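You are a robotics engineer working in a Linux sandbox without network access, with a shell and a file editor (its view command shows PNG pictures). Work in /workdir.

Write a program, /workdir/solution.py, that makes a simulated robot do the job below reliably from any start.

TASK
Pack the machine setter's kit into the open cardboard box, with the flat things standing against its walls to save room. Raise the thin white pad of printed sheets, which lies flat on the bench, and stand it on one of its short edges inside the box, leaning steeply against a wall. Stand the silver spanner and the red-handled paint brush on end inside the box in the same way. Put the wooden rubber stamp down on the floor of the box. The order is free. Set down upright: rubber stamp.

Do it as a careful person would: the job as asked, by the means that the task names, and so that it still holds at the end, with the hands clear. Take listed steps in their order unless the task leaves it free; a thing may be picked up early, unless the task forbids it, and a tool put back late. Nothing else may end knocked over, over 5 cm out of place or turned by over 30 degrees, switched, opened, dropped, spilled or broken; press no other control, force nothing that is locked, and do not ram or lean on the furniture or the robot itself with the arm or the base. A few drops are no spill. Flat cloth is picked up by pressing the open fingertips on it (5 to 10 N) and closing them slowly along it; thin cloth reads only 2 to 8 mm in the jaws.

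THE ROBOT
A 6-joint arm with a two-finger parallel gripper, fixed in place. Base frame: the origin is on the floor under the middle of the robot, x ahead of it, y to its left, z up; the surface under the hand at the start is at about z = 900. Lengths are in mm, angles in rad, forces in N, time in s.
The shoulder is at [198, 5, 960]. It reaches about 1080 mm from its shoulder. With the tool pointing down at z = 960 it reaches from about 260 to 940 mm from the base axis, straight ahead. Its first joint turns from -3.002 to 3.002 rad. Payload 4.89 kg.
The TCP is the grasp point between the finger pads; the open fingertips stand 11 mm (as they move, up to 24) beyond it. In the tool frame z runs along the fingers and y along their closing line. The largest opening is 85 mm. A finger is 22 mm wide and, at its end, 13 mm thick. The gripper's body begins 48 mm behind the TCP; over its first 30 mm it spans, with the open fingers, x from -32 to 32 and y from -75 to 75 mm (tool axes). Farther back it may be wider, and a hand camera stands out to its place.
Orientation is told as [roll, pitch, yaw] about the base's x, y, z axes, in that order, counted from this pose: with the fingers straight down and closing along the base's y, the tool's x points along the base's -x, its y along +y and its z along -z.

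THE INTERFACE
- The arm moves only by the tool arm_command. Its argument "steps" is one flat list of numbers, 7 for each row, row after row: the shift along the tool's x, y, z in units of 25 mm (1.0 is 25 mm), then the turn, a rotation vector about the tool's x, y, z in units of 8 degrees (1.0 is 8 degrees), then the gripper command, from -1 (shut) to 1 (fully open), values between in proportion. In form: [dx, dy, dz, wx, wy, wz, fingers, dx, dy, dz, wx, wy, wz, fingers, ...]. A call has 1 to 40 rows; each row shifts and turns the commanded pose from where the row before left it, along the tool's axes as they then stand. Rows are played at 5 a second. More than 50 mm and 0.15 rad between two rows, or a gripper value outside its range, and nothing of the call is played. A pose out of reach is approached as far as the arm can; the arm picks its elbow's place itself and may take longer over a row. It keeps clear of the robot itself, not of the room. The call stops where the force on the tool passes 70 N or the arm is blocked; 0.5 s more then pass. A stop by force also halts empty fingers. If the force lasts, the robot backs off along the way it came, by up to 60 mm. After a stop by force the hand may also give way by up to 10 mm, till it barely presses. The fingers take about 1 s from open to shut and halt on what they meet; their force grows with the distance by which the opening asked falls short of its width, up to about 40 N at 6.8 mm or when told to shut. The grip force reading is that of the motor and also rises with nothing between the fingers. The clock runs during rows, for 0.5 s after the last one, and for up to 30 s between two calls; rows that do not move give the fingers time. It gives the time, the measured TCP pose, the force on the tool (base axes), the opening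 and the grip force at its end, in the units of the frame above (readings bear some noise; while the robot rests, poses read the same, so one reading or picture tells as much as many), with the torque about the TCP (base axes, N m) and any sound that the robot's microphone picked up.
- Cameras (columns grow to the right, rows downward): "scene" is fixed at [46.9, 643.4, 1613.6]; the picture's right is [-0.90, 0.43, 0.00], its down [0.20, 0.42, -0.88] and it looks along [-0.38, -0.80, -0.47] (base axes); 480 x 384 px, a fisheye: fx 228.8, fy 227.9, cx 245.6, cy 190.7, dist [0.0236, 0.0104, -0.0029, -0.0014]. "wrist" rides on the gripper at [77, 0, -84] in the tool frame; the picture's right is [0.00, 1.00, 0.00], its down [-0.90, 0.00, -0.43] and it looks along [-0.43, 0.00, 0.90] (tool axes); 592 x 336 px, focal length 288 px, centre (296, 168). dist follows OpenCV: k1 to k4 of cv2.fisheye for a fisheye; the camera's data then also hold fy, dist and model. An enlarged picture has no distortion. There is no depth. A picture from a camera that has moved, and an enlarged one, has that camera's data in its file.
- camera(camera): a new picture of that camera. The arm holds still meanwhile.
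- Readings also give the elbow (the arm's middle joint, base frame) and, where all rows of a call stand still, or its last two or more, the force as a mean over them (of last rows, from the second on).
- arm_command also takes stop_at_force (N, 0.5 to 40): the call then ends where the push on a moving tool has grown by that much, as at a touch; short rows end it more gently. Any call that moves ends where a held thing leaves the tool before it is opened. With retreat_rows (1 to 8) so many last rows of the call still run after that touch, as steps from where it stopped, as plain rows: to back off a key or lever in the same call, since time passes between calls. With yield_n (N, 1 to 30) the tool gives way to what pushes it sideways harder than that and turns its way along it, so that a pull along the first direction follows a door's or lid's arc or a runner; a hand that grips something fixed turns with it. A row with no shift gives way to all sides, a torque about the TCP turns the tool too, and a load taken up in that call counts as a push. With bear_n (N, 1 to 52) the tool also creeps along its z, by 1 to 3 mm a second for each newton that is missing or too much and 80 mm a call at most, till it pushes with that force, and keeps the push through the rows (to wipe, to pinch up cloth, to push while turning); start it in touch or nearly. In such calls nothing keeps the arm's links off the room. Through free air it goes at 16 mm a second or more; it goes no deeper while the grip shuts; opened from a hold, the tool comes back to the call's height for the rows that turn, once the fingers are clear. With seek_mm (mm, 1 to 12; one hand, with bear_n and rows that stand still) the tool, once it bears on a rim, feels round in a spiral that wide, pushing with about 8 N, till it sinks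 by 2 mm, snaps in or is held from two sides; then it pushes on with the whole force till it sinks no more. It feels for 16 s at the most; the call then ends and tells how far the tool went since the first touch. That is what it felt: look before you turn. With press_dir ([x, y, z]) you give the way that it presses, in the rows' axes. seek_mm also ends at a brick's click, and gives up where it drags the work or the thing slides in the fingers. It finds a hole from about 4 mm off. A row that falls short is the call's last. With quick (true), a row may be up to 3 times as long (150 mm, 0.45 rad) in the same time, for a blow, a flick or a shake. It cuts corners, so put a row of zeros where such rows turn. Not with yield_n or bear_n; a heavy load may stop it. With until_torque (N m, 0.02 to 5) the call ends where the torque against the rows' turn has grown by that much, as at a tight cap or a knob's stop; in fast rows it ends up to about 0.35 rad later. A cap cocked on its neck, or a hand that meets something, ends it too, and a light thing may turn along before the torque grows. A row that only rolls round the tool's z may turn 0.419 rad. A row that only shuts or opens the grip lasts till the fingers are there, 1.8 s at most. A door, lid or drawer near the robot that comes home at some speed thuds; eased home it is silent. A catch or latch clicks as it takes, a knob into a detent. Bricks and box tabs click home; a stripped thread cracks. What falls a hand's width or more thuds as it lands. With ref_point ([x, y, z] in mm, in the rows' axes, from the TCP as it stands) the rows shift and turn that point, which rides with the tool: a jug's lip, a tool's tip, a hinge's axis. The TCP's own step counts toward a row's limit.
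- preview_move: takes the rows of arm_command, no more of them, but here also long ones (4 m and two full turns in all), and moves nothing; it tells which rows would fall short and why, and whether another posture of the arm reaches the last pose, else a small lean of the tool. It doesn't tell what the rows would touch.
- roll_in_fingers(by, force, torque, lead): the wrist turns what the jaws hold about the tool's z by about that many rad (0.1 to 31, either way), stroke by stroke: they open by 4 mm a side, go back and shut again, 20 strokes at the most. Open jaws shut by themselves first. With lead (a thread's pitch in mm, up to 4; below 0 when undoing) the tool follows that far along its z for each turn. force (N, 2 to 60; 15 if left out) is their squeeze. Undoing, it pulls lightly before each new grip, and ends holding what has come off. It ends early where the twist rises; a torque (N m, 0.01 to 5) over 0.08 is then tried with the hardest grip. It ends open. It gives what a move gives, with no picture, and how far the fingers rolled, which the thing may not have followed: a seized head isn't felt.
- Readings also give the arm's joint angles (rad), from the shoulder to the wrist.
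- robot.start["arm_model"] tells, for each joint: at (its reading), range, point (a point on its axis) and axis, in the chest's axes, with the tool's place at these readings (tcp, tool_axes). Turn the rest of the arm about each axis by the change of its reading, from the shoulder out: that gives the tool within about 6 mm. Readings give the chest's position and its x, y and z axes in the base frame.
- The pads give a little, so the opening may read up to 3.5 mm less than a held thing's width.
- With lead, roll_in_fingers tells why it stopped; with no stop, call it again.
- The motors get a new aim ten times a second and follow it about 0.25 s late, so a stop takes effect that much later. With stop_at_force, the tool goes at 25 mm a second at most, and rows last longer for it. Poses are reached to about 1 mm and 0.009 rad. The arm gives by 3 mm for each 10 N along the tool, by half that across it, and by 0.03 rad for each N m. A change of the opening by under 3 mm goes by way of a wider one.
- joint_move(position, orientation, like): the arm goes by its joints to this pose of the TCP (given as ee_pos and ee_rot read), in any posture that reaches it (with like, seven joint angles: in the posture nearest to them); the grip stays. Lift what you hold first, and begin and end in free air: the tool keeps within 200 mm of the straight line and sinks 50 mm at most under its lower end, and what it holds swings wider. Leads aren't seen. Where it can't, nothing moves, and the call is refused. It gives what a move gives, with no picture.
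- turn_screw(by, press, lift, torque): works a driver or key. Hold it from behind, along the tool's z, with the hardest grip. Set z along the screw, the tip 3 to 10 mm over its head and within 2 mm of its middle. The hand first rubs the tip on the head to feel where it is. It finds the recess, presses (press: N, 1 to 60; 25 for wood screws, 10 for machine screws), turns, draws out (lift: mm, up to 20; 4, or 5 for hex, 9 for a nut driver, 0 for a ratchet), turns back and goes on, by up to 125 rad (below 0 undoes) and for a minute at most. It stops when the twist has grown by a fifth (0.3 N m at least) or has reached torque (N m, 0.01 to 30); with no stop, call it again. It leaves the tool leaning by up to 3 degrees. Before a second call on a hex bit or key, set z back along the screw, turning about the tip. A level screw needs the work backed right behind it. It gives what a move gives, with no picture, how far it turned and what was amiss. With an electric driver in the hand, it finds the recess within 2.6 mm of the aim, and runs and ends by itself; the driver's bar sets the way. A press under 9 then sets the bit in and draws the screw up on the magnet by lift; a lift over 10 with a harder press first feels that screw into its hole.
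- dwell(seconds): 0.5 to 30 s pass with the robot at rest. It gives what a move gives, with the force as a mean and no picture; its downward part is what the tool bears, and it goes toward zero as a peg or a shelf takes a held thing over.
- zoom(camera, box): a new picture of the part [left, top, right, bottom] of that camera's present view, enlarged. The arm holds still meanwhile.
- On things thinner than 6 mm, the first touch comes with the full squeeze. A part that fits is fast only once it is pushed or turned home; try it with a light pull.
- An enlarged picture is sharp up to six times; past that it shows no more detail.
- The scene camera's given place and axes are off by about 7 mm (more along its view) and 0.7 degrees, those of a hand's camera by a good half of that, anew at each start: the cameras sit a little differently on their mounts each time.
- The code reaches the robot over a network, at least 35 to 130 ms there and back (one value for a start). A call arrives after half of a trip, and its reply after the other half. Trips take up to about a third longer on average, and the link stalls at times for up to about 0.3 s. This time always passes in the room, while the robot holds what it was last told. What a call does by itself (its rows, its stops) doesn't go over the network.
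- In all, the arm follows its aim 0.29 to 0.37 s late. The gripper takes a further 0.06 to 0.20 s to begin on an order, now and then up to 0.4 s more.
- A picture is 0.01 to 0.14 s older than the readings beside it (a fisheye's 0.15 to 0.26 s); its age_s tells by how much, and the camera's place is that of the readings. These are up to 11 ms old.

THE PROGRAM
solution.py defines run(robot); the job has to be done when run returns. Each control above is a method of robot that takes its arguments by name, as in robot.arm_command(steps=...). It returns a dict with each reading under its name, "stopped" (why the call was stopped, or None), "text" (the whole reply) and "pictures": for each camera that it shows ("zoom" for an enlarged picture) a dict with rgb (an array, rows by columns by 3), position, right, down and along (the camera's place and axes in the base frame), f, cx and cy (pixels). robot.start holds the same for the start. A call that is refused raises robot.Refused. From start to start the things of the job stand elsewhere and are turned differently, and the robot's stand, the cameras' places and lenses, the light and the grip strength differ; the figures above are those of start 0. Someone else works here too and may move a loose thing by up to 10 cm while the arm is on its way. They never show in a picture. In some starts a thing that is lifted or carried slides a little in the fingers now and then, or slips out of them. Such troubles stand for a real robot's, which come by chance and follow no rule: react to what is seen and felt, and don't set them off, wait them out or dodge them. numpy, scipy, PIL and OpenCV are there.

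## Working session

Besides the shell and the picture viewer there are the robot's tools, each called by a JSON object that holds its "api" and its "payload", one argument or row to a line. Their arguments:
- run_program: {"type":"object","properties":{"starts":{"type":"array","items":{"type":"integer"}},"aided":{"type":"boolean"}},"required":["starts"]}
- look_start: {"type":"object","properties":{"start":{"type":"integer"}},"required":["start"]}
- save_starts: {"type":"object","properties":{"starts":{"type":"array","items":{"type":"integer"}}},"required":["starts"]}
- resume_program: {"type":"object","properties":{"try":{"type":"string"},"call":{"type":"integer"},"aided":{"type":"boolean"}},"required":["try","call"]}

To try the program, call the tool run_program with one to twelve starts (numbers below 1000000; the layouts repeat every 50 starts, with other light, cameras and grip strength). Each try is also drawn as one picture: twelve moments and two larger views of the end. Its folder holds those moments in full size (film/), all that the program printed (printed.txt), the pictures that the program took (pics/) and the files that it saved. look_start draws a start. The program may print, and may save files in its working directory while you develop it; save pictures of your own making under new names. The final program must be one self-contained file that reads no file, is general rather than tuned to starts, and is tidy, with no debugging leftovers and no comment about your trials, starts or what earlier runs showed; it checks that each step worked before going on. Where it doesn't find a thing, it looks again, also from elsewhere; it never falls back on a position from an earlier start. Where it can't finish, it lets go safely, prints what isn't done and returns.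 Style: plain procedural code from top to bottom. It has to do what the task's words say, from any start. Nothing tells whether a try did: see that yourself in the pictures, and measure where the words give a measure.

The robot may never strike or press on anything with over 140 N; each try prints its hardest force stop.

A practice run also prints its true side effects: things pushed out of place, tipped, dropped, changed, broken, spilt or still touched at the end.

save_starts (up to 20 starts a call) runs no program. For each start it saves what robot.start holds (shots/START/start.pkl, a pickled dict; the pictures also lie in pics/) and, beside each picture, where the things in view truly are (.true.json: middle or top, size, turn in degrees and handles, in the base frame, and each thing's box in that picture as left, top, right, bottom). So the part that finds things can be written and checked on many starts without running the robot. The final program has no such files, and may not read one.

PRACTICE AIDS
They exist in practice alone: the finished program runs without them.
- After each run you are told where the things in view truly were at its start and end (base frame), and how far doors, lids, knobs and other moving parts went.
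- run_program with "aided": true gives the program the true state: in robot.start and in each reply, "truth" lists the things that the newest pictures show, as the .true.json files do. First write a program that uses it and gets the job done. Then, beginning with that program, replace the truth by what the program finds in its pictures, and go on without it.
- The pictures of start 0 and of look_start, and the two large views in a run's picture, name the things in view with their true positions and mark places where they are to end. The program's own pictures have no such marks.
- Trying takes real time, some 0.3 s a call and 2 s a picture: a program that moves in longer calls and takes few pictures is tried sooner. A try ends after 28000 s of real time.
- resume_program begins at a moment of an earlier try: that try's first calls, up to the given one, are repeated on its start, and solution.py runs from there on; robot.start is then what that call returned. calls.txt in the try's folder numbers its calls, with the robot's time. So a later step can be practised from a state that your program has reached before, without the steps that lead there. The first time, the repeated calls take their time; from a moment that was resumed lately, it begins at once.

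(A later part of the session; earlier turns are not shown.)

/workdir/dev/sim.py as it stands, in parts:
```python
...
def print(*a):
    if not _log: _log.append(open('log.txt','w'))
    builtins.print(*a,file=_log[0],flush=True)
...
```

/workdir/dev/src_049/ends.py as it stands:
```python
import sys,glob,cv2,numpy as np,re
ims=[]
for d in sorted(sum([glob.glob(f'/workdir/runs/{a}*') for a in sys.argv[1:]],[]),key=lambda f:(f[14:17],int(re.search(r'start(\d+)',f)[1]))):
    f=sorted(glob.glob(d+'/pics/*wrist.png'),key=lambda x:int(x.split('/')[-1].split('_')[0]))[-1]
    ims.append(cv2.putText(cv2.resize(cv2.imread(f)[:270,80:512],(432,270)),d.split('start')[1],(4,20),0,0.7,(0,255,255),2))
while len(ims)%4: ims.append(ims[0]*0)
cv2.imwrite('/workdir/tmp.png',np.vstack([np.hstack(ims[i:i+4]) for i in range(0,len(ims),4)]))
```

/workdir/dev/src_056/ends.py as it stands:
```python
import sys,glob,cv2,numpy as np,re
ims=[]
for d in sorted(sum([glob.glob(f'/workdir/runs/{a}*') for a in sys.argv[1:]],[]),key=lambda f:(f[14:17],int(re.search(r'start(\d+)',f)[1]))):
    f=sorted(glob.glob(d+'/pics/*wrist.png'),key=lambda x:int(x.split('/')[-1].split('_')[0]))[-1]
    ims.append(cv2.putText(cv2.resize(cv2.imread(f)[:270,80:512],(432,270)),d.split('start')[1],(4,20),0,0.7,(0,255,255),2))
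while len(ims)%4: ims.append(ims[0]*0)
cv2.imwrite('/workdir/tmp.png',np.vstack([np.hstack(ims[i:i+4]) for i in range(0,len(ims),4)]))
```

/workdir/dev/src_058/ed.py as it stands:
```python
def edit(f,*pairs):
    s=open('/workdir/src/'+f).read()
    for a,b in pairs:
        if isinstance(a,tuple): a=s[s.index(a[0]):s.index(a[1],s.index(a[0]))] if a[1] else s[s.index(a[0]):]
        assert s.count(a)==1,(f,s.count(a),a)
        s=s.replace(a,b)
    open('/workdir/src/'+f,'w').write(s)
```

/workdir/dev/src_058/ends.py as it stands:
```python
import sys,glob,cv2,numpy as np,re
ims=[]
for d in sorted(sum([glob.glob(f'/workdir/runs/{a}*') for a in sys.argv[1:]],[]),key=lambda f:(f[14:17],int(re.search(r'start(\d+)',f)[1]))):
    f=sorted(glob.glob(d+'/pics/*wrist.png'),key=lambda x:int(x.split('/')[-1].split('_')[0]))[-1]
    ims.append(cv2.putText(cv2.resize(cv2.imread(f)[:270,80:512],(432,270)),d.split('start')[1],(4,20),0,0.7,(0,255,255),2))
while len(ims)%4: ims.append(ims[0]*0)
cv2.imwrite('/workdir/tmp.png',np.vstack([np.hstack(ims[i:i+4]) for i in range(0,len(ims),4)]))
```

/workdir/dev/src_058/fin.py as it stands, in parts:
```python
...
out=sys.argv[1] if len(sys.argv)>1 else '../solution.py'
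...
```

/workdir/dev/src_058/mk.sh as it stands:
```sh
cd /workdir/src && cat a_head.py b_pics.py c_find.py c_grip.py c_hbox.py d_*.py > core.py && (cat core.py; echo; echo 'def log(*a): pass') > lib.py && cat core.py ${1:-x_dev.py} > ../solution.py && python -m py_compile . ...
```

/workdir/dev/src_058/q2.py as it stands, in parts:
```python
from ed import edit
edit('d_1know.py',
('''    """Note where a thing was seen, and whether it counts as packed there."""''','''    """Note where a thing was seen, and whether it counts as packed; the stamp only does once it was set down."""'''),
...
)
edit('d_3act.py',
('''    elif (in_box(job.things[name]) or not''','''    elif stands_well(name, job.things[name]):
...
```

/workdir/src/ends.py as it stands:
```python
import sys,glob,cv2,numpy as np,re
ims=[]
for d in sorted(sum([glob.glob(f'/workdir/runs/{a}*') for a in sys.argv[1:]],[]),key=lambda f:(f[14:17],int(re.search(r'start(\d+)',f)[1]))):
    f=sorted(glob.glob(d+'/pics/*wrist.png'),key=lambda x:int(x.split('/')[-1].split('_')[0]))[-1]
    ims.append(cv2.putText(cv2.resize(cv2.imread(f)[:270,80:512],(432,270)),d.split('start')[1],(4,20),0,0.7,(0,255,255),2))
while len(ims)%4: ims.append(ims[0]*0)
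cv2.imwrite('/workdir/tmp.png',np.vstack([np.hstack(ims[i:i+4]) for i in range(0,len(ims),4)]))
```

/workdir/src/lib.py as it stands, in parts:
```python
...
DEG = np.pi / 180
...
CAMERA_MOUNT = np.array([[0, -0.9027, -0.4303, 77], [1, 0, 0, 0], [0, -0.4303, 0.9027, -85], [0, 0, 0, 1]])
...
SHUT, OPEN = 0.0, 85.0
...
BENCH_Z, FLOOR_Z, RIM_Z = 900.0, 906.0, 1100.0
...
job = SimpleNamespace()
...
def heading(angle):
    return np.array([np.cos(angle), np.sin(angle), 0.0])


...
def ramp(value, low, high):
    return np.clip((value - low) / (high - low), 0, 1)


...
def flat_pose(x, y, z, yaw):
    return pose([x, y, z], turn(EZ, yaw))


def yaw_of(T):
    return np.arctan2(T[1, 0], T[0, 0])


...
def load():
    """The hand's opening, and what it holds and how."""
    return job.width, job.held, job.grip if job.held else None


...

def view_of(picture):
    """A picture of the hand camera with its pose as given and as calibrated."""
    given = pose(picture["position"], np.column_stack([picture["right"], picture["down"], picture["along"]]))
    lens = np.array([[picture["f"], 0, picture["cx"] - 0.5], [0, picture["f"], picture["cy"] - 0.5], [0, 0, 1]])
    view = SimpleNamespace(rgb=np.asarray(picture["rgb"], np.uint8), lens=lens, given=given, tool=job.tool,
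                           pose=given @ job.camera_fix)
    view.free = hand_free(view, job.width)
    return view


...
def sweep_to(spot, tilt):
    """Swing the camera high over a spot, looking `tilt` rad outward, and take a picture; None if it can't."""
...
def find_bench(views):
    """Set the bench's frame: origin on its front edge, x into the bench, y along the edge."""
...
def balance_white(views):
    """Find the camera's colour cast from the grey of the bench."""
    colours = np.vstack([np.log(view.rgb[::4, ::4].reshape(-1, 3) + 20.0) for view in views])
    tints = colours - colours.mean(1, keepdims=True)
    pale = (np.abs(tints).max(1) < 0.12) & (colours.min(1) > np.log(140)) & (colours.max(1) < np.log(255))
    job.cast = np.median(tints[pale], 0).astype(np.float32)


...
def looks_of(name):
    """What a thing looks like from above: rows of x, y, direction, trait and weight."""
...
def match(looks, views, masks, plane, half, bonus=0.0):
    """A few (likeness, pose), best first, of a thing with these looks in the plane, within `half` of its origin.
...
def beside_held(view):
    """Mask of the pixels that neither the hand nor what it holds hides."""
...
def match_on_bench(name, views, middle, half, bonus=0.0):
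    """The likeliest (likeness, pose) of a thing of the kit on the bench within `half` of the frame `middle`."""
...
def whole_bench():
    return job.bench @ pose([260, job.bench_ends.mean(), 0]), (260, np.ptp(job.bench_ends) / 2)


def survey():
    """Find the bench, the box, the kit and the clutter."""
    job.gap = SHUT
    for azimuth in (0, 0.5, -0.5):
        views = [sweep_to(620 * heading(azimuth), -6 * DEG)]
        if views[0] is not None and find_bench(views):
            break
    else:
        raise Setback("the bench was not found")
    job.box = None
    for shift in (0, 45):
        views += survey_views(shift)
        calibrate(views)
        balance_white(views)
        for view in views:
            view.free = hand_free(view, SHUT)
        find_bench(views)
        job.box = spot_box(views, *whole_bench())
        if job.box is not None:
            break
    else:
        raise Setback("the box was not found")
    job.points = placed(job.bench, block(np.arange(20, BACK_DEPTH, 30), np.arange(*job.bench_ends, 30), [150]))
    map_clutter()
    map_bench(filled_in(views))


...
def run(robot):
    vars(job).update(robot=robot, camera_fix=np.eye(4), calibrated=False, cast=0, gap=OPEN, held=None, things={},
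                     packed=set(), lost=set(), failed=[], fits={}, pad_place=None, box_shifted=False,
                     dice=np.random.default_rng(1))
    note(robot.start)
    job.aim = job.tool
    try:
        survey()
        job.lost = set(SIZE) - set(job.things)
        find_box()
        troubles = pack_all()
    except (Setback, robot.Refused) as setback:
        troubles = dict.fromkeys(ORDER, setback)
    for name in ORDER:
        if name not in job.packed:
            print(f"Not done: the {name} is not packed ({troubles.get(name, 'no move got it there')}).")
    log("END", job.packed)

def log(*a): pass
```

View /workdir/tmp.png

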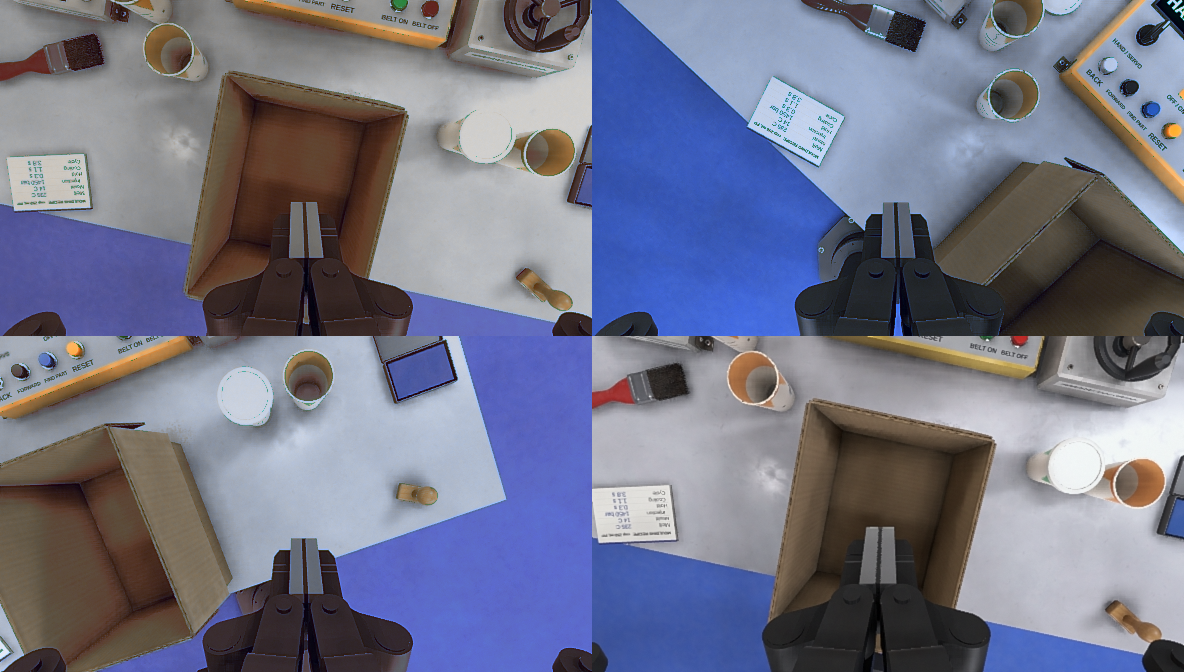

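```bash
cd /workdir/src; PYTHONPATH=. python - <<'E'
from ed import edit
edit('b_pics.py',('''def view_of(picture):
''','''def colour_gains(view):
    """Gains that undo a gross colour cast, or None: from the grey bench, or from the black hand if that burns out."""
    colours, hand = view.rgb[view.free > 0] + 12.0, view.rgb[view.free == 0] + 12.0
    grey = np.median(colours[colours[:, 1] >= np.percentile(colours[:, 1], 65)], 0)
    black = np.median(hand[hand[:, 1] <= np.percentile(hand[:, 1], 30)], 0)
    tint = np.where(grey > 255, black / black[1], grey / grey[1])
    return 195 / grey[1] / tint if min(np.ptp(np.log(grey)), np.ptp(np.log(black))) > 0.5 else None


def true_colours(rgb):
    """A picture freed of a gross colour cast; red that has burnt out is made up from green and blue."""
    if job.gains is None:
        return rgb
    red, green, blue = np.moveaxis(np.maximum((rgb + 12.0) * job.gains - 12, 0), -1, 0)
    likely = np.maximum(green * ((green + 20) / (blue + 20)) ** 0.7, red * (1 + ramp(red / (green + 1), 1.15, 1.5)))
    red = red + ramp(rgb[..., 0], 235, 250) * (likely - red)
    return np.clip(np.dstack([red, green, blue]), 0, 255).astype(np.uint8)


def view_of(picture):
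'''),('''    view = SimpleNamespace(rgb=np.asarray(picture["rgb"], np.uint8), lens=lens, given=given, tool=job.tool,
                           pose=given @ job.camera_fix)''','''    view = SimpleNamespace(rgb=true_colours(np.asarray(picture["rgb"], np.uint8)), lens=lens, given=given,
                           tool=job.tool, pose=given @ job.camera_fix)'''))
edit('d_1know.py',('''    for azimuth in (0, 0.5, -0.5):
        views = [sweep_to(620 * heading(azimuth), -6 * DEG)]
        if views[0] is not None and find_bench(views):
            break
''','''    for azimuth in (0, 0.5, -0.5, 0):
        views = [sweep_to(620 * heading(azimuth), -6 * DEG)]
        if views[0] is not None and find_bench(views):
            break
        if views[0] is not None and job.gains is None:
            job.gains = colour_gains(views[0])
'''))
edit('d_3act.py',('''    vars(job).update(robot=robot, camera_fix=np.eye(4), calibrated=False, cast=0, gap=OPEN, held=None, things={},
                     packed=set(), lost=set(), failed=[], fits={}, pad_place=None, box_shifted=False,
''','''    vars(job).update(robot=robot, camera_fix=np.eye(4), calibrated=False, cast=0, gains=None, gap=OPEN, held=None,
                     things={}, packed=set(), lost=set(), failed=[], fits={}, pad_place=None, box_shifted=False,
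'''))
E
python fin.py /tmp/cand.py; cat > t73.py <<'E'
from dv import *
from lib import *
import lib,glob,json
lib.log=lambda *a:None
def view(f,w=0):
    j=json.load(open(f[:-3]+'json')); j['rgb']=cv2.imread(f)[...,::-1]
    given=pose(j["position"], np.column_stack([j["right"], j["down"], j["along"]])); job.tool=given@np.linalg.inv(CAMERA_MOUNT)
    return view_of(j)
vars(job).update(camera_fix=np.eye(4),calibrated=False,width=0,held=None,gains=None,cast=0,things={},packed=set(),lost=set(),dice=np.random.default_rng(1))
n=0
for d in sorted(glob.glob('/workdir/runs/0[56]*_start*')):
    fs=sorted(glob.glob(d+'/pics/*wrist.png'))
    if len(fs)>1 and fs[0].endswith('000_wrist.png'):
        n+=1; g=colour_gains(view(fs[1]))
        if g is not None: print('gross',d,g)
print(n)
fs=sorted(glob.glob('/workdir/runs/061_start410/pics/*wrist.png'))[1:]
job.gains=colour_gains(view(fs[0])); V=[view(f) for f in fs]
print([find_bench([v]) for v in V]); find_bench(V); print(job.bench[:3,3].round(),job.bench_ends.round()); balance_white(V); print(job.cast)
job.box=None
plane=whole_bench()
l,T=match(looks_of("box"),V,[beside_held(v) for v in V],flat_pose(*plane[0][:2,3],RIM_Z,yaw_of(plane[0])),plane[1])[0]; print('box',round(l,2),T[:3,3].round())
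job.box=flat_pose(543,-3,900,0)
for name,p in (('brush',(658,489)),('pad',(441,452)),('stamp',(447,-474))):
    l,T=match_on_bench(name,V,flat_pose(*p,900,0),(150,150)); print(name,round(l,2),T[:3,3].round(),p)
ims=[v.rgb for v in V]+[cv2.imread(sorted(glob.glob('/workdir/runs/042_start210/pics/*wrist.png'))[1])[...,::-1]]
cv2.imwrite('/workdir/tmp.png',np.vstack([np.hstack(ims[k:k+2]) for k in (0,2)])[...,::-1])
E
timeout 120 python t73.py
```

```text
undefined set()
2544 lines; over 120: 0 max 120
gross /workdir/runs/061_start410 [0.31050955 1.16071429 2.26744186]
59
[True, True, True]
[379.  -2. 900.] [-625.  819.]
[ 0.0085342   0.00179519 -0.00996237]
box 0.62 [ 539.   -4. 1100.]
brush 0.79 [656. 481. 908.] (658, 489)
pad 0.79 [445. 447. 903.] (441, 452)
stamp 0.85 [ 444. -477.  939.] (447, -474)
```

View /workdir/tmp.png

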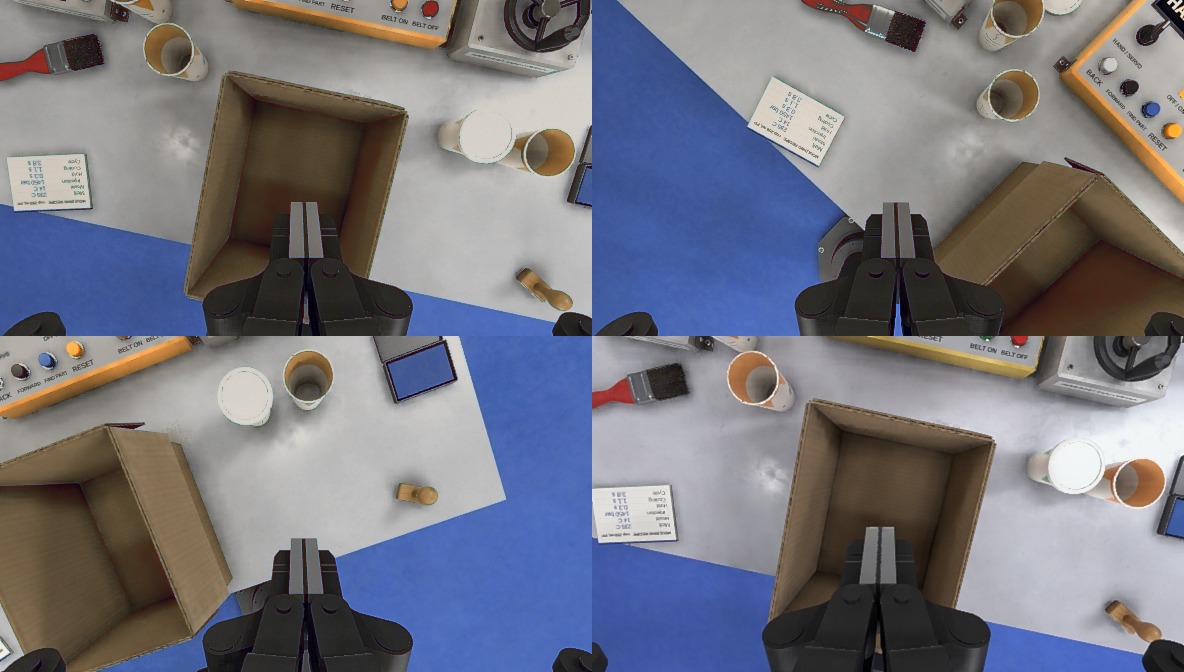

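```bash
cd /workdir/src; python fin.py; cd ..; ls -la solution.py; python -m py_compile solution.py && echo ok; diff solution.py dev/solution_060.py | head -150
```

```text
undefined set()
2544 lines; over 120: 0 max 120
-rw-r--r-- 1 agent agent 119769 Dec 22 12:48 solution.py
ok
567,585d566
< def colour_gains(view):
<     """Gains that undo a gross colour cast, or None: from the grey bench, or from the black hand if that burns out."""
<     colours, hand = view.rgb[view.free > 0] + 12.0, view.rgb[view.free == 0] + 12.0
<     grey = np.median(colours[colours[:, 1] >= np.percentile(colours[:, 1], 65)], 0)
<     black = np.median(hand[hand[:, 1] <= np.percentile(hand[:, 1], 30)], 0)
<     tint = np.where(grey > 255, black / black[1], grey / grey[1])
<     return 195 / grey[1] / tint if min(np.ptp(np.log(grey)), np.ptp(np.log(black))) > 0.5 else None
< 
< 
< def true_colours(rgb):
<     """A picture freed of a gross colour cast; red that has burnt out is made up from green and blue."""
<     if job.gains is None:
<         return rgb
<     red, green, blue = np.moveaxis(np.maximum((rgb + 12.0) * job.gains - 12, 0), -1, 0)
<     likely = np.maximum(green * ((green + 20) / (blue + 20)) ** 0.7, red * (1 + ramp(red / (green + 1), 1.15, 1.5)))
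<     red = red + ramp(rgb[..., 0], 235, 250) * (likely - red)
<     return np.clip(np.dstack([red, green, blue]), 0, 255).astype(np.uint8)
< 
< 
590,591c571,572
<     view = SimpleNamespace(rgb=true_colours(np.asarray(picture["rgb"], np.uint8)), lens=lens, given=given,
<                            tool=job.tool, pose=given @ job.camera_fix)
---
>     view = SimpleNamespace(rgb=np.asarray(picture["rgb"], np.uint8), lens=lens, given=given, tool=job.tool,
>                            pose=given @ job.camera_fix)
1392c1373
<     for azimuth in (0, 0.5, -0.5, 0):
---
>     for azimuth in (0, 0.5, -0.5):
1396,1397d1376
<         if views[0] is not None and job.gains is None:
<             job.gains = colour_gains(views[0])
2529,2530c2508,2509
<     vars(job).update(robot=robot, camera_fix=np.eye(4), calibrated=False, cast=0, gains=None, gap=OPEN, held=None,
<                      things={}, packed=set(), lost=set(), failed=[], fits={}, pad_place=None, box_shifted=False,
---
>     vars(job).update(robot=robot, camera_fix=np.eye(4), calibrated=False, cast=0, gap=OPEN, held=None, things={},
>                      packed=set(), lost=set(), failed=[], fits={}, pad_place=None, box_shifted=False,
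```

{"api": "run_program", "payload": {
  "starts": [410,411,412,413,414,415,416,418,419,420,421]
}}

```text
start 410: the program ran to its end; ended at 402 s after 141 calls; force stops 0; side effects: none; picture: runs/062_start410/film.png
truly, at the start (base frame, mm): pad of moulding recipe sheets middle [441.0, 452.0, 903.0], turned 105.0 degrees; open cardboard box middle [543.0, -3.0, 1000.0], turned 0.0 degrees; spanner middle [495.0, 773.0, 904.0], turned -67.0 degrees; paint brush middle [658.0, 489.0, 908.0], turned -66.0 degrees; rubber stamp middle [447.0, -474.0, 939.0], turned -120.0 degrees
truly, at the end (base frame, mm): pad of moulding recipe sheets middle [430.0, 2.0, 978.0], turned 180.0 degrees; open cardboard box middle [540.0, -3.0, 1000.0], turned 0.0 degrees; spanner middle [536.0, -75.0, 991.0], turned 92.0 degrees; paint brush middle [640.0, 2.0, 1014.0], turned 178.0 degrees; rubber stamp middle [538.0, 2.0, 945.0], turned 170.0 degrees; cup lid middle [681.0, -255.0, 1004.0], turned -85.0 degrees
truly, parts that move: tester ram slides from 0 (shut) to 58 (open) mm: 0 at the start, 0 to 0 on the way, 0 at the end; green test key slides from 0 (shut) to 3 (open) mm: -0 at the start, -0 to -0 on the way, -0 at the end; kitchen scale tare button slides from 0 (shut) to 2 (open) mm: -0 at the start, -0 to -0 on the way, -0 at the end; feed handwheel turns from 0 (shut) to 360 (open) degrees: -0 at the start, -0 to -0 on the way, -0 at the end; blue find part key slides from 0 (shut) to 3 (open) mm: -0 at the start, -0 to -0 on the way, -0 at the end; black forward key slides from 0 (shut) to 3 (open) mm: -0 at the start, -0 to -0 on the way, -0 at the end; white back key slides from 0 (shut) to 3 (open) mm: -0 at the start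, -0 to -0 on the way, -0 at the end; red main switch turns from -90 (shut) to 0 (open) degrees: 0 at the start, 0 to 0 on the way, 0 at the end

start 411: the program ran to its end; ended at 713 s after 240 calls; force stops 0; side effects: none; picture: runs/062_start411/film.png
truly, at the start (base frame, mm): pad of moulding recipe sheets middle [563.0, -213.0, 903.0], turned -97.0 degrees; open cardboard box middle [491.0, -516.0, 1000.0], turned 49.0 degrees; spanner middle [861.0, 45.0, 904.0], turned -32.0 degrees; paint brush middle [842.0, -98.0, 908.0], turned -55.0 degrees; rubber stamp middle [161.0, -753.0, 939.0], turned 166.0 degrees
truly, at the end (base frame, mm): pad of moulding recipe sheets middle [557.0, -435.0, 978.0], turned -131.0 degrees; open cardboard box middle [491.0, -516.0, 1000.0], turned 49.0 degrees; spanner middle [542.0, -569.0, 991.0], turned 141.0 degrees; paint brush middle [423.0, -592.0, 1013.0], turned 51.0 degrees; rubber stamp middle [483.0, -517.0, 945.0], turned -132.0 degrees; cup lid middle [398.0, -759.0, 1004.0], turned -130.0 degrees
truly, parts that move: tester ram slides from 0 (shut) to 58 (open) mm: 0 at the start, 0 to 0 on the way, 0 at the end; green test key slides from 0 (shut) to 3 (open) mm: -0 at the start, -0 to -0 on the way, -0 at the end; black forward key slides from 0 (shut) to 3 (open) mm: -0 at the start, -0 to -0 on the way, -0 at the end; blue find part key slides from 0 (shut) to 3 (open) mm: -0 at the start, -0 to -0 on the way, -0 at the end; white back key slides from 0 (shut) to 3 (open) mm: -0 at the start, -0 to -0 on the way, -0 at the end; red belt off key slides from 0 (shut) to 3 (open) mm: -0 at the start, -0 to -0 on the way, -0 at the end; feed handwheel turns from 0 (shut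) to 360 (open) degrees: -0 at the start, -0 to -0 on the way, -0 at the end; green belt on key slides from 0 (shut) to 3 (open) mm: -0 at the start, -0 to -0 on the way, -0 at the end

start 412: the program ran to its end; ended at 446 s after 165 calls; force stops 0; side effects: none; picture: runs/062_start412/film.png
truly, at the start (base frame, mm): pad of moulding recipe sheets middle [467.0, 181.0, 903.0], turned 132.0 degrees; open cardboard box middle [549.0, -129.0, 1000.0], turned -10.0 degrees; spanner middle [455.0, 765.0, 904.0], turned -63.0 degrees; paint brush middle [589.0, 398.0, 908.0], turned -160.0 degrees; rubber stamp middle [386.0, -607.0, 939.0], turned -54.0 degrees
truly, at the end (base frame, mm): pad of moulding recipe sheets middle [656.0, -146.0, 978.0], turned -10.0 degrees; open cardboard box middle [552.0, -130.0, 1000.0], turned -10.0 degrees; spanner middle [564.0, -51.0, 991.0], turned -101.0 degrees; paint brush middle [451.0, -108.0, 1013.0], turned -9.0 degrees; rubber stamp middle [553.0, -126.0, 945.0], turned -9.0 degrees; plastic cup middle [685.0, 76.0, 953.0], turned -105.0 degrees
truly, parts that move: black forward key slides from 0 (shut) to 3 (open) mm: -0 at the start, -0 to -0 on the way, -0 at the end; white back key slides from 0 (shut) to 3 (open) mm: -0 at the start, -0 to -0 on the way, -0 at the end; blue find part key slides from 0 (shut) to 3 (open) mm: -0 at the start, -0 to -0 on the way, -0 at the end; tester ram slides from 0 (shut) to 58 (open) mm: 0 at the start, 0 to 0 on the way, 0 at the end; kitchen scale tare button slides from 0 (shut) to 2 (open) mm: -0 at the start, -0 to -0 on the way, -0 at the end; blue air valve turns from 0 (shut) to 90 (open) degrees: 0 at the start, 0 to 0 on the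 way, 0 at the end; green test key slides from 0 (shut) to 3 (open) mm: -0 at the start, -0 to -0 on the way, -0 at the end; feed handwheel turns from 0 (shut) to 360 (open) degrees: -0 at the start, -0 to -0 on the way, -0 at the end

start 413: the program ran to its end; ended at 347 s after 126 calls; force stops 0; side effects: none; picture: runs/062_start413/film.png
truly, at the start (base frame, mm): pad of moulding recipe sheets middle [505.0, 292.0, 903.0], turned -41.0 degrees; open cardboard box middle [603.0, -16.0, 1000.0], turned -12.0 degrees; spanner middle [468.0, 648.0, 904.0], turned -31.0 degrees; paint brush middle [524.0, 477.0, 908.0], turned 178.0 degrees; rubber stamp middle [479.0, -523.0, 939.0], turned 55.0 degrees
truly, at the end (base frame, mm): pad of moulding recipe sheets middle [708.0, -37.0, 978.0], turned 168.0 degrees; open cardboard box middle [605.0, -17.0, 1000.0], turned -12.0 degrees; spanner middle [589.0, 66.0, 991.0], turned -99.0 degrees; paint brush middle [589.0, -83.0, 1014.0], turned 78.0 degrees; rubber stamp middle [603.0, -11.0, 945.0], turned -13.0 degrees; plastic cup middle [735.0, 205.0, 953.0], turned -105.0 degrees
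truly, parts that move: tester ram slides from 0 (shut) to 58 (open) mm: 0 at the start, 0 to 0 on the way, 0 at the end; kitchen scale tare button slides from 0 (shut) to 2 (open) mm: -0 at the start, -0 to -0 on the way, -0 at the end; green test key slides from 0 (shut) to 3 (open) mm: -0 at the start, -0 to -0 on the way, -0 at the end; feed handwheel turns from 0 (shut) to 360 (open) degrees: -0 at the start, -0 to -0 on the way, -0 at the end; red main switch turns from -90 (shut) to 0 (open) degrees: 0 at the start, 0 to 0 on the way, 0 at the end; black mode switch turns from 0 (shut) to 60 (open) degrees: 0 at the start, 0 to 0 on the way, 0 at the end; blue air valve turns from 0 (shut) to 90 (open) degrees: 0 at the start, 0 to 0 on the way, 0 at the end; top drawer slides from 0 (shut) to 360 (open) mm: 0 at the start, 0 to 0 on the way, 0 at the end

start 414: the program ran to its end; ended at 452 s after 149 calls; force stops 0; side effects: none; picture: runs/062_start414/film.png
truly, at the start (base frame, mm): pad of moulding recipe sheets middle [614.0, -49.0, 903.0], turned 124.0 degrees; open cardboard box middle [325.0, -378.0, 1000.0], turned -139.0 degrees; spanner middle [874.0, 270.0, 904.0], turned 81.0 degrees; paint brush middle [759.0, 76.0, 908.0], turned -57.0 degrees; rubber stamp middle [119.0, -643.0, 939.0], turned 28.0 degrees; carton top [329.0, -378.0, 906.0], turned -139.0 degrees
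truly, at the end (base frame, mm): pad of moulding recipe sheets middle [412.0, -303.0, 978.0], turned 41.0 degrees; open cardboard box middle [328.0, -375.0, 1000.0], turned -139.0 degrees; spanner middle [381.0, -433.0, 991.0], turned 129.0 degrees; paint brush middle [257.0, -441.0, 1013.0], turned 42.0 degrees; rubber stamp middle [332.0, -373.0, 945.0], turned 39.0 degrees; carton top [331.0, -376.0, 906.0], turned -139.0 degrees; cup lid middle [264.0, -624.0, 1004.0], turned -130.0 degrees; plastic cup middle [264.0, -624.0, 953.0], turned -130.0 degrees
truly, parts that move: tester ram slides from 0 (shut) to 58 (open) mm: 0 at the start, 0 to 0 on the way, 0 at the end; kitchen scale tare button slides from 0 (shut) to 2 (open) mm: -0 at the start, -0 to -0 on the way, -0 at the end; green test key slides from 0 (shut) to 3 (open) mm: -0 at the start, -0 to -0 on the way, -0 at the end; blue air valve turns from 0 (shut) to 90 (open) degrees: 0 at the start, 0 to 0 on the way, 0 at the end; feed handwheel turns from 0 (shut) to 360 (open) degrees: -0 at the start, -0 to -0 on the way, -0 at the end; red belt off key slides from 0 (shut) to 3 (open) mm: -0 at the start, -0 to -0 on the way, -0 at the end; green belt on key slides from 0 (shut) to 3 (open) mm: -0 at the start, -0 to -0 on the way, -0 at the end; yellow reset key slides from 0 (shut) to 3 (open) mm: -0 at the start, -0 to -0 on the way, -0 at the end

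start 415: the program ran to its end; ended at 467 s after 162 calls; force stops 0; side effects: none; picture: runs/062_start415/film.png
truly, at the start (base frame, mm): pad of moulding recipe sheets middle [667.0, -117.0, 903.0], turned -14.0 degrees; open cardboard box middle [451.0, -413.0, 1000.0], turned -44.0 degrees; spanner middle [946.0, 132.0, 904.0], turned -146.0 degrees; paint brush middle [653.0, 112.0, 908.0], turned -127.0 degrees; rubber stamp middle [-3.0, -627.0, 939.0], turned 19.0 degrees; carton top [452.0, -409.0, 906.0], turned -44.0 degrees
truly, at the end (base frame, mm): pad of moulding recipe sheets middle [373.0, -329.0, 978.0], turned -43.0 degrees; open cardboard box middle [449.0, -410.0, 1000.0], turned -43.0 degrees; spanner middle [526.0, -481.0, 991.0], turned 139.0 degrees; paint brush middle [400.0, -459.0, 1014.0], turned 41.0 degrees; rubber stamp middle [420.0, -377.0, 945.0], turned -28.0 degrees; carton top [449.0, -406.0, 906.0], turned -43.0 degrees; plastic cup middle [681.0, -370.0, 953.0], turned -150.0 degrees; black forward key middle [634.0, -514.0, 952.0], slid to -0.0 (shut 0.0, open 3.0); blue find part key middle [599.0, -549.0, 952.0], slid to -0.0 (shut 0.0, open 3.0); white back key middle [670.0, -479.0, 952.0], slid to -0.0 (shut 0.0, open 3.0); yellow reset key middle [564.0, -585.0, 952.0], slid to -0.0 (shut 0.0, open 3.0)
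truly, parts that move: tester ram slides from 0 (shut) to 58 (open) mm: 0 at the start, 0 to 0 on the way, 0 at the end; kitchen scale tare button slides from 0 (shut) to 2 (open) mm: -0 at the start, -0 to -0 on the way, -0 at the end; green test key slides from 0 (shut) to 3 (open) mm: -0 at the start, -0 to -0 on the way, -0 at the end; blue air valve turns from 0 (shut) to 90 (open) degrees: 0 at the start, 0 to 0 on the way, 0 at the end; red belt off key slides from 0 (shut) to 3 (open) mm: -0 at the start, -0 to -0 on the way, -0 at the end; feed handwheel turns from 0 (shut) to 360 (open) degrees: -0 at the start, -0 to -0 on the way, -0 at the end; green belt on key slides from 0 (shut) to 3 (open) mm: -0 at the start, -0 to -0 on the way, -0 at the end; red emergency stop button slides from 0 (shut) to 6 (open) mm: 0 at the start, 0 to 0 on the way, 0 at the end

start 416: the program ran to its end; ended at 1150 s after 476 calls; force stops 0; side effects: none; picture: runs/062_start416/film.png
truly, at the start (base frame, mm): pad of moulding recipe sheets middle [444.0, -175.0, 903.0], turned 133.0 degrees; open cardboard box middle [380.0, -456.0, 1000.0], turned 133.0 degrees; spanner middle [866.0, 138.0, 904.0], turned 97.0 degrees; paint brush middle [684.0, -66.0, 908.0], turned 167.0 degrees; rubber stamp middle [29.0, -708.0, 939.0], turned -124.0 degrees
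truly, at the end (base frame, mm): pad of moulding recipe sheets middle [478.0, -308.0, 974.0], turned 155.0 degrees; open cardboard box middle [379.0, -457.0, 1000.0], turned 133.0 degrees; rubber stamp middle [382.0, -460.0, 945.0], turned 130.0 degrees; plastic cup middle [181.0, -747.0, 953.0], turned -110.0 degrees; ink pad middle [46.0, -888.0, 908.0], turned -135.0 degrees; feed handwheel middle [366.0, -854.0, 1000.0], turned to -0.0 degrees (shut 0.0, open 360.0)
truly, parts that move: kitchen scale tare button slides from 0 (shut) to 2 (open) mm: -0 at the start, -0 to -0 on the way, -0 at the end; blue air valve turns from 0 (shut) to 90 (open) degrees: 0 at the start, 0 to 0 on the way, 0 at the end; tester ram slides from 0 (shut) to 58 (open) mm: 0 at the start, 0 to 0 on the way, 0 at the end; green test key slides from 0 (shut) to 3 (open) mm: -0 at the start, -0 to -0 on the way, -0 at the end; green belt on key slides from 0 (shut) to 3 (open) mm: -0 at the start, -0 to -0 on the way, -0 at the end; feed handwheel turns from 0 (shut) to 360 (open) degrees: -0 at the start, -0 to -0 on the way, -0 at the end; red belt off key slides from 0 (shut) to 3 (open) mm: -0 at the start, -0 to -0 on the way, -0 at the end; red emergency stop button slides from 0 (shut) to 6 (open) mm: 0 at the start, 0 to 0 on the way, 0 at the end
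Not done: the pad is not packed (the pad was not found).

start 418: the program ran to its end; ended at 503 s after 184 calls; force stops 0; side effects: none; picture: runs/062_start418/film.png
truly, at the start (base frame, mm): pad of moulding recipe sheets middle [469.0, 267.0, 903.0], turned 1.0 degrees; open cardboard box middle [578.0, -161.0, 1000.0], turned 176.0 degrees; spanner middle [543.0, 731.0, 904.0], turned -173.0 degrees; paint brush middle [509.0, 547.0, 908.0], turned 21.0 degrees; rubber stamp middle [445.0, -497.0, 939.0], turned -86.0 degrees; carton top [580.0, -164.0, 906.0], turned 176.0 degrees
truly, at the end (base frame, mm): pad of moulding recipe sheets middle [684.0, -168.0, 978.0], turned 176.0 degrees; open cardboard box middle [575.0, -161.0, 1000.0], turned 176.0 degrees; spanner middle [579.0, -89.0, 991.0], turned -96.0 degrees; paint brush middle [476.0, -157.0, 1013.0], turned -6.0 degrees; rubber stamp middle [573.0, -164.0, 945.0], turned -3.0 degrees; carton top [576.0, -164.0, 906.0], turned 176.0 degrees; cup lid middle [710.0, -351.0, 1004.0], turned -85.0 degrees
truly, parts that move: tester ram slides from 0 (shut) to 58 (open) mm: 0 at the start, 0 to 0 on the way, 0 at the end; kitchen scale tare button slides from 0 (shut) to 2 (open) mm: -0 at the start, -0 to -0 on the way, -0 at the end; green test key slides from 0 (shut) to 3 (open) mm: -0 at the start, -0 to -0 on the way, -0 at the end; feed handwheel turns from 0 (shut) to 360 (open) degrees: -0 at the start, -0 to -0 on the way, -0 at the end; red belt off key slides from 0 (shut) to 3 (open) mm: -0 at the start, -0 to -0 on the way, -0 at the end; green belt on key slides from 0 (shut) to 3 (open) mm: -0 at the start, -0 to -0 on the way, -0 at the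 end; red emergency stop button slides from 0 (shut) to 6 (open) mm: 0 at the start, 0 to 0 on the way, 0 at the end; red main switch turns from -90 (shut) to 0 (open) degrees: 0 at the start, 0 to 0 on the way, 0 at the end

start 419: the program ran to its end; ended at 451 s after 157 calls; force stops 0; side effects: none; picture: runs/062_start419/film.png
truly, at the start (base frame, mm): pad of moulding recipe sheets middle [533.0, -180.0, 903.0], turned 174.0 degrees; open cardboard box middle [381.0, -468.0, 1000.0], turned -59.0 degrees; spanner middle [984.0, 153.0, 904.0], turned -97.0 degrees; paint brush middle [741.0, -11.0, 908.0], turned -20.0 degrees; rubber stamp middle [37.0, -684.0, 939.0], turned 43.0 degrees; carton top [383.0, -464.0, 906.0], turned -59.0 degrees; plastic cup middle [604.0, -363.0, 953.0], turned -150.0 degrees
truly, at the end (base frame, mm): pad of moulding recipe sheets middle [328.0, -371.0, 978.0], turned 121.0 degrees; open cardboard box middle [381.0, -467.0, 1000.0], turned -59.0 degrees; spanner middle [438.0, -556.0, 991.0], turned 121.0 degrees; paint brush middle [449.0, -440.0, 1013.0], turned -148.0 degrees; rubber stamp middle [370.0, -449.0, 945.0], turned -61.0 degrees; carton top [382.0, -464.0, 906.0], turned -59.0 degrees; plastic cup middle [604.0, -363.0, 953.0], turned -150.0 degrees; cup lid middle [250.0, -682.0, 1004.0], turned -130.0 degrees
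truly, parts that move: tester ram slides from 0 (shut) to 58 (open) mm: 0 at the start, 0 to 0 on the way, 0 at the end; kitchen scale tare button slides from 0 (shut) to 2 (open) mm: -0 at the start, -0 to -0 on the way, -0 at the end; blue air valve turns from 0 (shut) to 90 (open) degrees: 0 at the start, 0 to 0 on the way, 0 at the end; green test key slides from 0 (shut) to 3 (open) mm: -0 at the start, -0 to -0 on the way, -0 at the end; green belt on key slides from 0 (shut) to 3 (open) mm: -0 at the start, -0 to -0 on the way, -0 at the end; yellow reset key slides from 0 (shut) to 3 (open) mm: -0 at the start, -0 to -0 on the way, -0 at the end; feed handwheel turns from 0 (shut) to 360 (open) degrees: -0 at the start, -0 to -0 on the way, -0 at the end; red belt off key slides from 0 (shut) to 3 (open) mm: -0 at the start, -0 to -0 on the way, -0 at the end

start 420: the program ran to its end; ended at 700 s after 265 calls; force stops 0; side effects: none; picture: runs/062_start420/film.png
truly, at the start (base frame, mm): pad of moulding recipe sheets middle [602.0, -134.0, 903.0], turned -171.0 degrees; open cardboard box middle [408.0, -382.0, 1000.0], turned -39.0 degrees; spanner middle [1017.0, 166.0, 904.0], turned 86.0 degrees; paint brush middle [861.0, -62.0, 908.0], turned -163.0 degrees; rubber stamp middle [287.0, -617.0, 939.0], turned 46.0 degrees; carton top [408.0, -378.0, 906.0], turned -39.0 degrees
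truly, at the end (base frame, mm): pad of moulding recipe sheets middle [325.0, -310.0, 978.0], turned 141.0 degrees; open cardboard box middle [407.0, -381.0, 1000.0], turned -39.0 degrees; spanner middle [489.0, -443.0, 991.0], turned 144.0 degrees; paint brush middle [367.0, -433.0, 1013.0], turned 49.0 degrees; rubber stamp middle [415.0, -375.0, 945.0], turned 141.0 degrees; carton top [408.0, -378.0, 906.0], turned -39.0 degrees
truly, parts that move: tester ram slides from 0 (shut) to 58 (open) mm: 0 at the start, 0 to 0 on the way, 0 at the end; green test key slides from 0 (shut) to 3 (open) mm: -0 at the start, -0 to -0 on the way, -0 at the end; black forward key slides from 0 (shut) to 3 (open) mm: -0 at the start, -0 to -0 on the way, -0 at the end; blue find part key slides from 0 (shut) to 3 (open) mm: -0 at the start, -0 to -0 on the way, -0 at the end; green belt on key slides from 0 (shut) to 3 (open) mm: -0 at the start, -0 to -0 on the way, -0 at the end; red belt off key slides from 0 (shut) to 3 (open) mm: -0 at the start, -0 to -0 on the way, -0 at the end; feed handwheel turns from 0 (shut) to 360 (open) degrees: -0 at the start, -0 to -0 on the way, -0 at the end; yellow reset key slides from 0 (shut) to 3 (open) mm: -0 at the start, -0 to -0 on the way, -0 at the end

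start 421: the program ran to its end; ended at 447 s after 157 calls; force stops 0; side effects: none; picture: runs/062_start421/film.png
truly, at the start (base frame, mm): pad of moulding recipe sheets middle [582.0, -139.0, 903.0], turned 118.0 degrees; open cardboard box middle [451.0, -568.0, 1000.0], turned -42.0 degrees; spanner middle [874.0, -15.0, 904.0], turned -144.0 degrees; paint brush middle [751.0, -97.0, 908.0], turned -45.0 degrees; rubber stamp middle [105.0, -856.0, 939.0], turned -129.0 degrees; carton top [451.0, -564.0, 906.0], turned -42.0 degrees; cup lid middle [295.0, -780.0, 1004.0], turned -130.0 degrees; plastic cup middle [295.0, -780.0, 953.0], turned -130.0 degrees
truly, at the end (base frame, mm): pad of moulding recipe sheets middle [369.0, -493.0, 978.0], turned 138.0 degrees; open cardboard box middle [450.0, -567.0, 1000.0], turned -42.0 degrees; spanner middle [478.0, -486.0, 991.0], turned -134.0 degrees; paint brush middle [524.0, -627.0, 1013.0], turned 138.0 degrees; rubber stamp middle [453.0, -564.0, 945.0], turned -26.0 degrees; carton top [450.0, -563.0, 906.0], turned -42.0 degrees; plastic cup middle [649.0, -462.0, 953.0], turned -150.0 degrees; blue find part key middle [634.0, -655.0, 952.0], slid to -0.0 (shut 0.0, open 3.0); black forward key middle [670.0, -620.0, 952.0], slid to -0.0 (shut 0.0, open 3.0); cup lid middle [295.0, -780.0, 1004.0], turned -130.0 degrees
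truly, parts that move: tester ram slides from 0 (shut) to 58 (open) mm: 0 at the start, 0 to 0 on the way, 0 at the end; kitchen scale tare button slides from 0 (shut) to 2 (open) mm: -0 at the start, -0 to -0 on the way, -0 at the end; green test key slides from 0 (shut) to 3 (open) mm: -0 at the start, -0 to -0 on the way, -0 at the end; white back key slides from 0 (shut) to 3 (open) mm: -0 at the start, -0 to -0 on the way, -0 at the end; feed handwheel turns from 0 (shut) to 360 (open) degrees: -0 at the start, -0 to -0 on the way, -0 at the end; red emergency stop button slides from 0 (shut) to 6 (open) mm: 0 at the start, 0 to 0 on the way, 0 at the end; red belt off key slides from 0 (shut) to 3 (open) mm: -0 at the start, -0 to -0 on the way, -0 at the end; green belt on key slides from 0 (shut) to 3 (open) mm: -0 at the start, -0 to -0 on the way, -0 at the end
```

```bash
cd /workdir; python ends.py 062; ls runs/062_start416; cat runs/062_start416/printed.txt | tail -20; wc -l runs/062_start416/calls.txt
```

```text
calls.txt
film
film.png
pics
printed.txt
solution.py
Not done: the pad is not packed (the pad was not found).
476 runs/062_start416/calls.txt
python3.13: can't open file '/workdir/ends.py': [Errno 2] No such file or directory
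```

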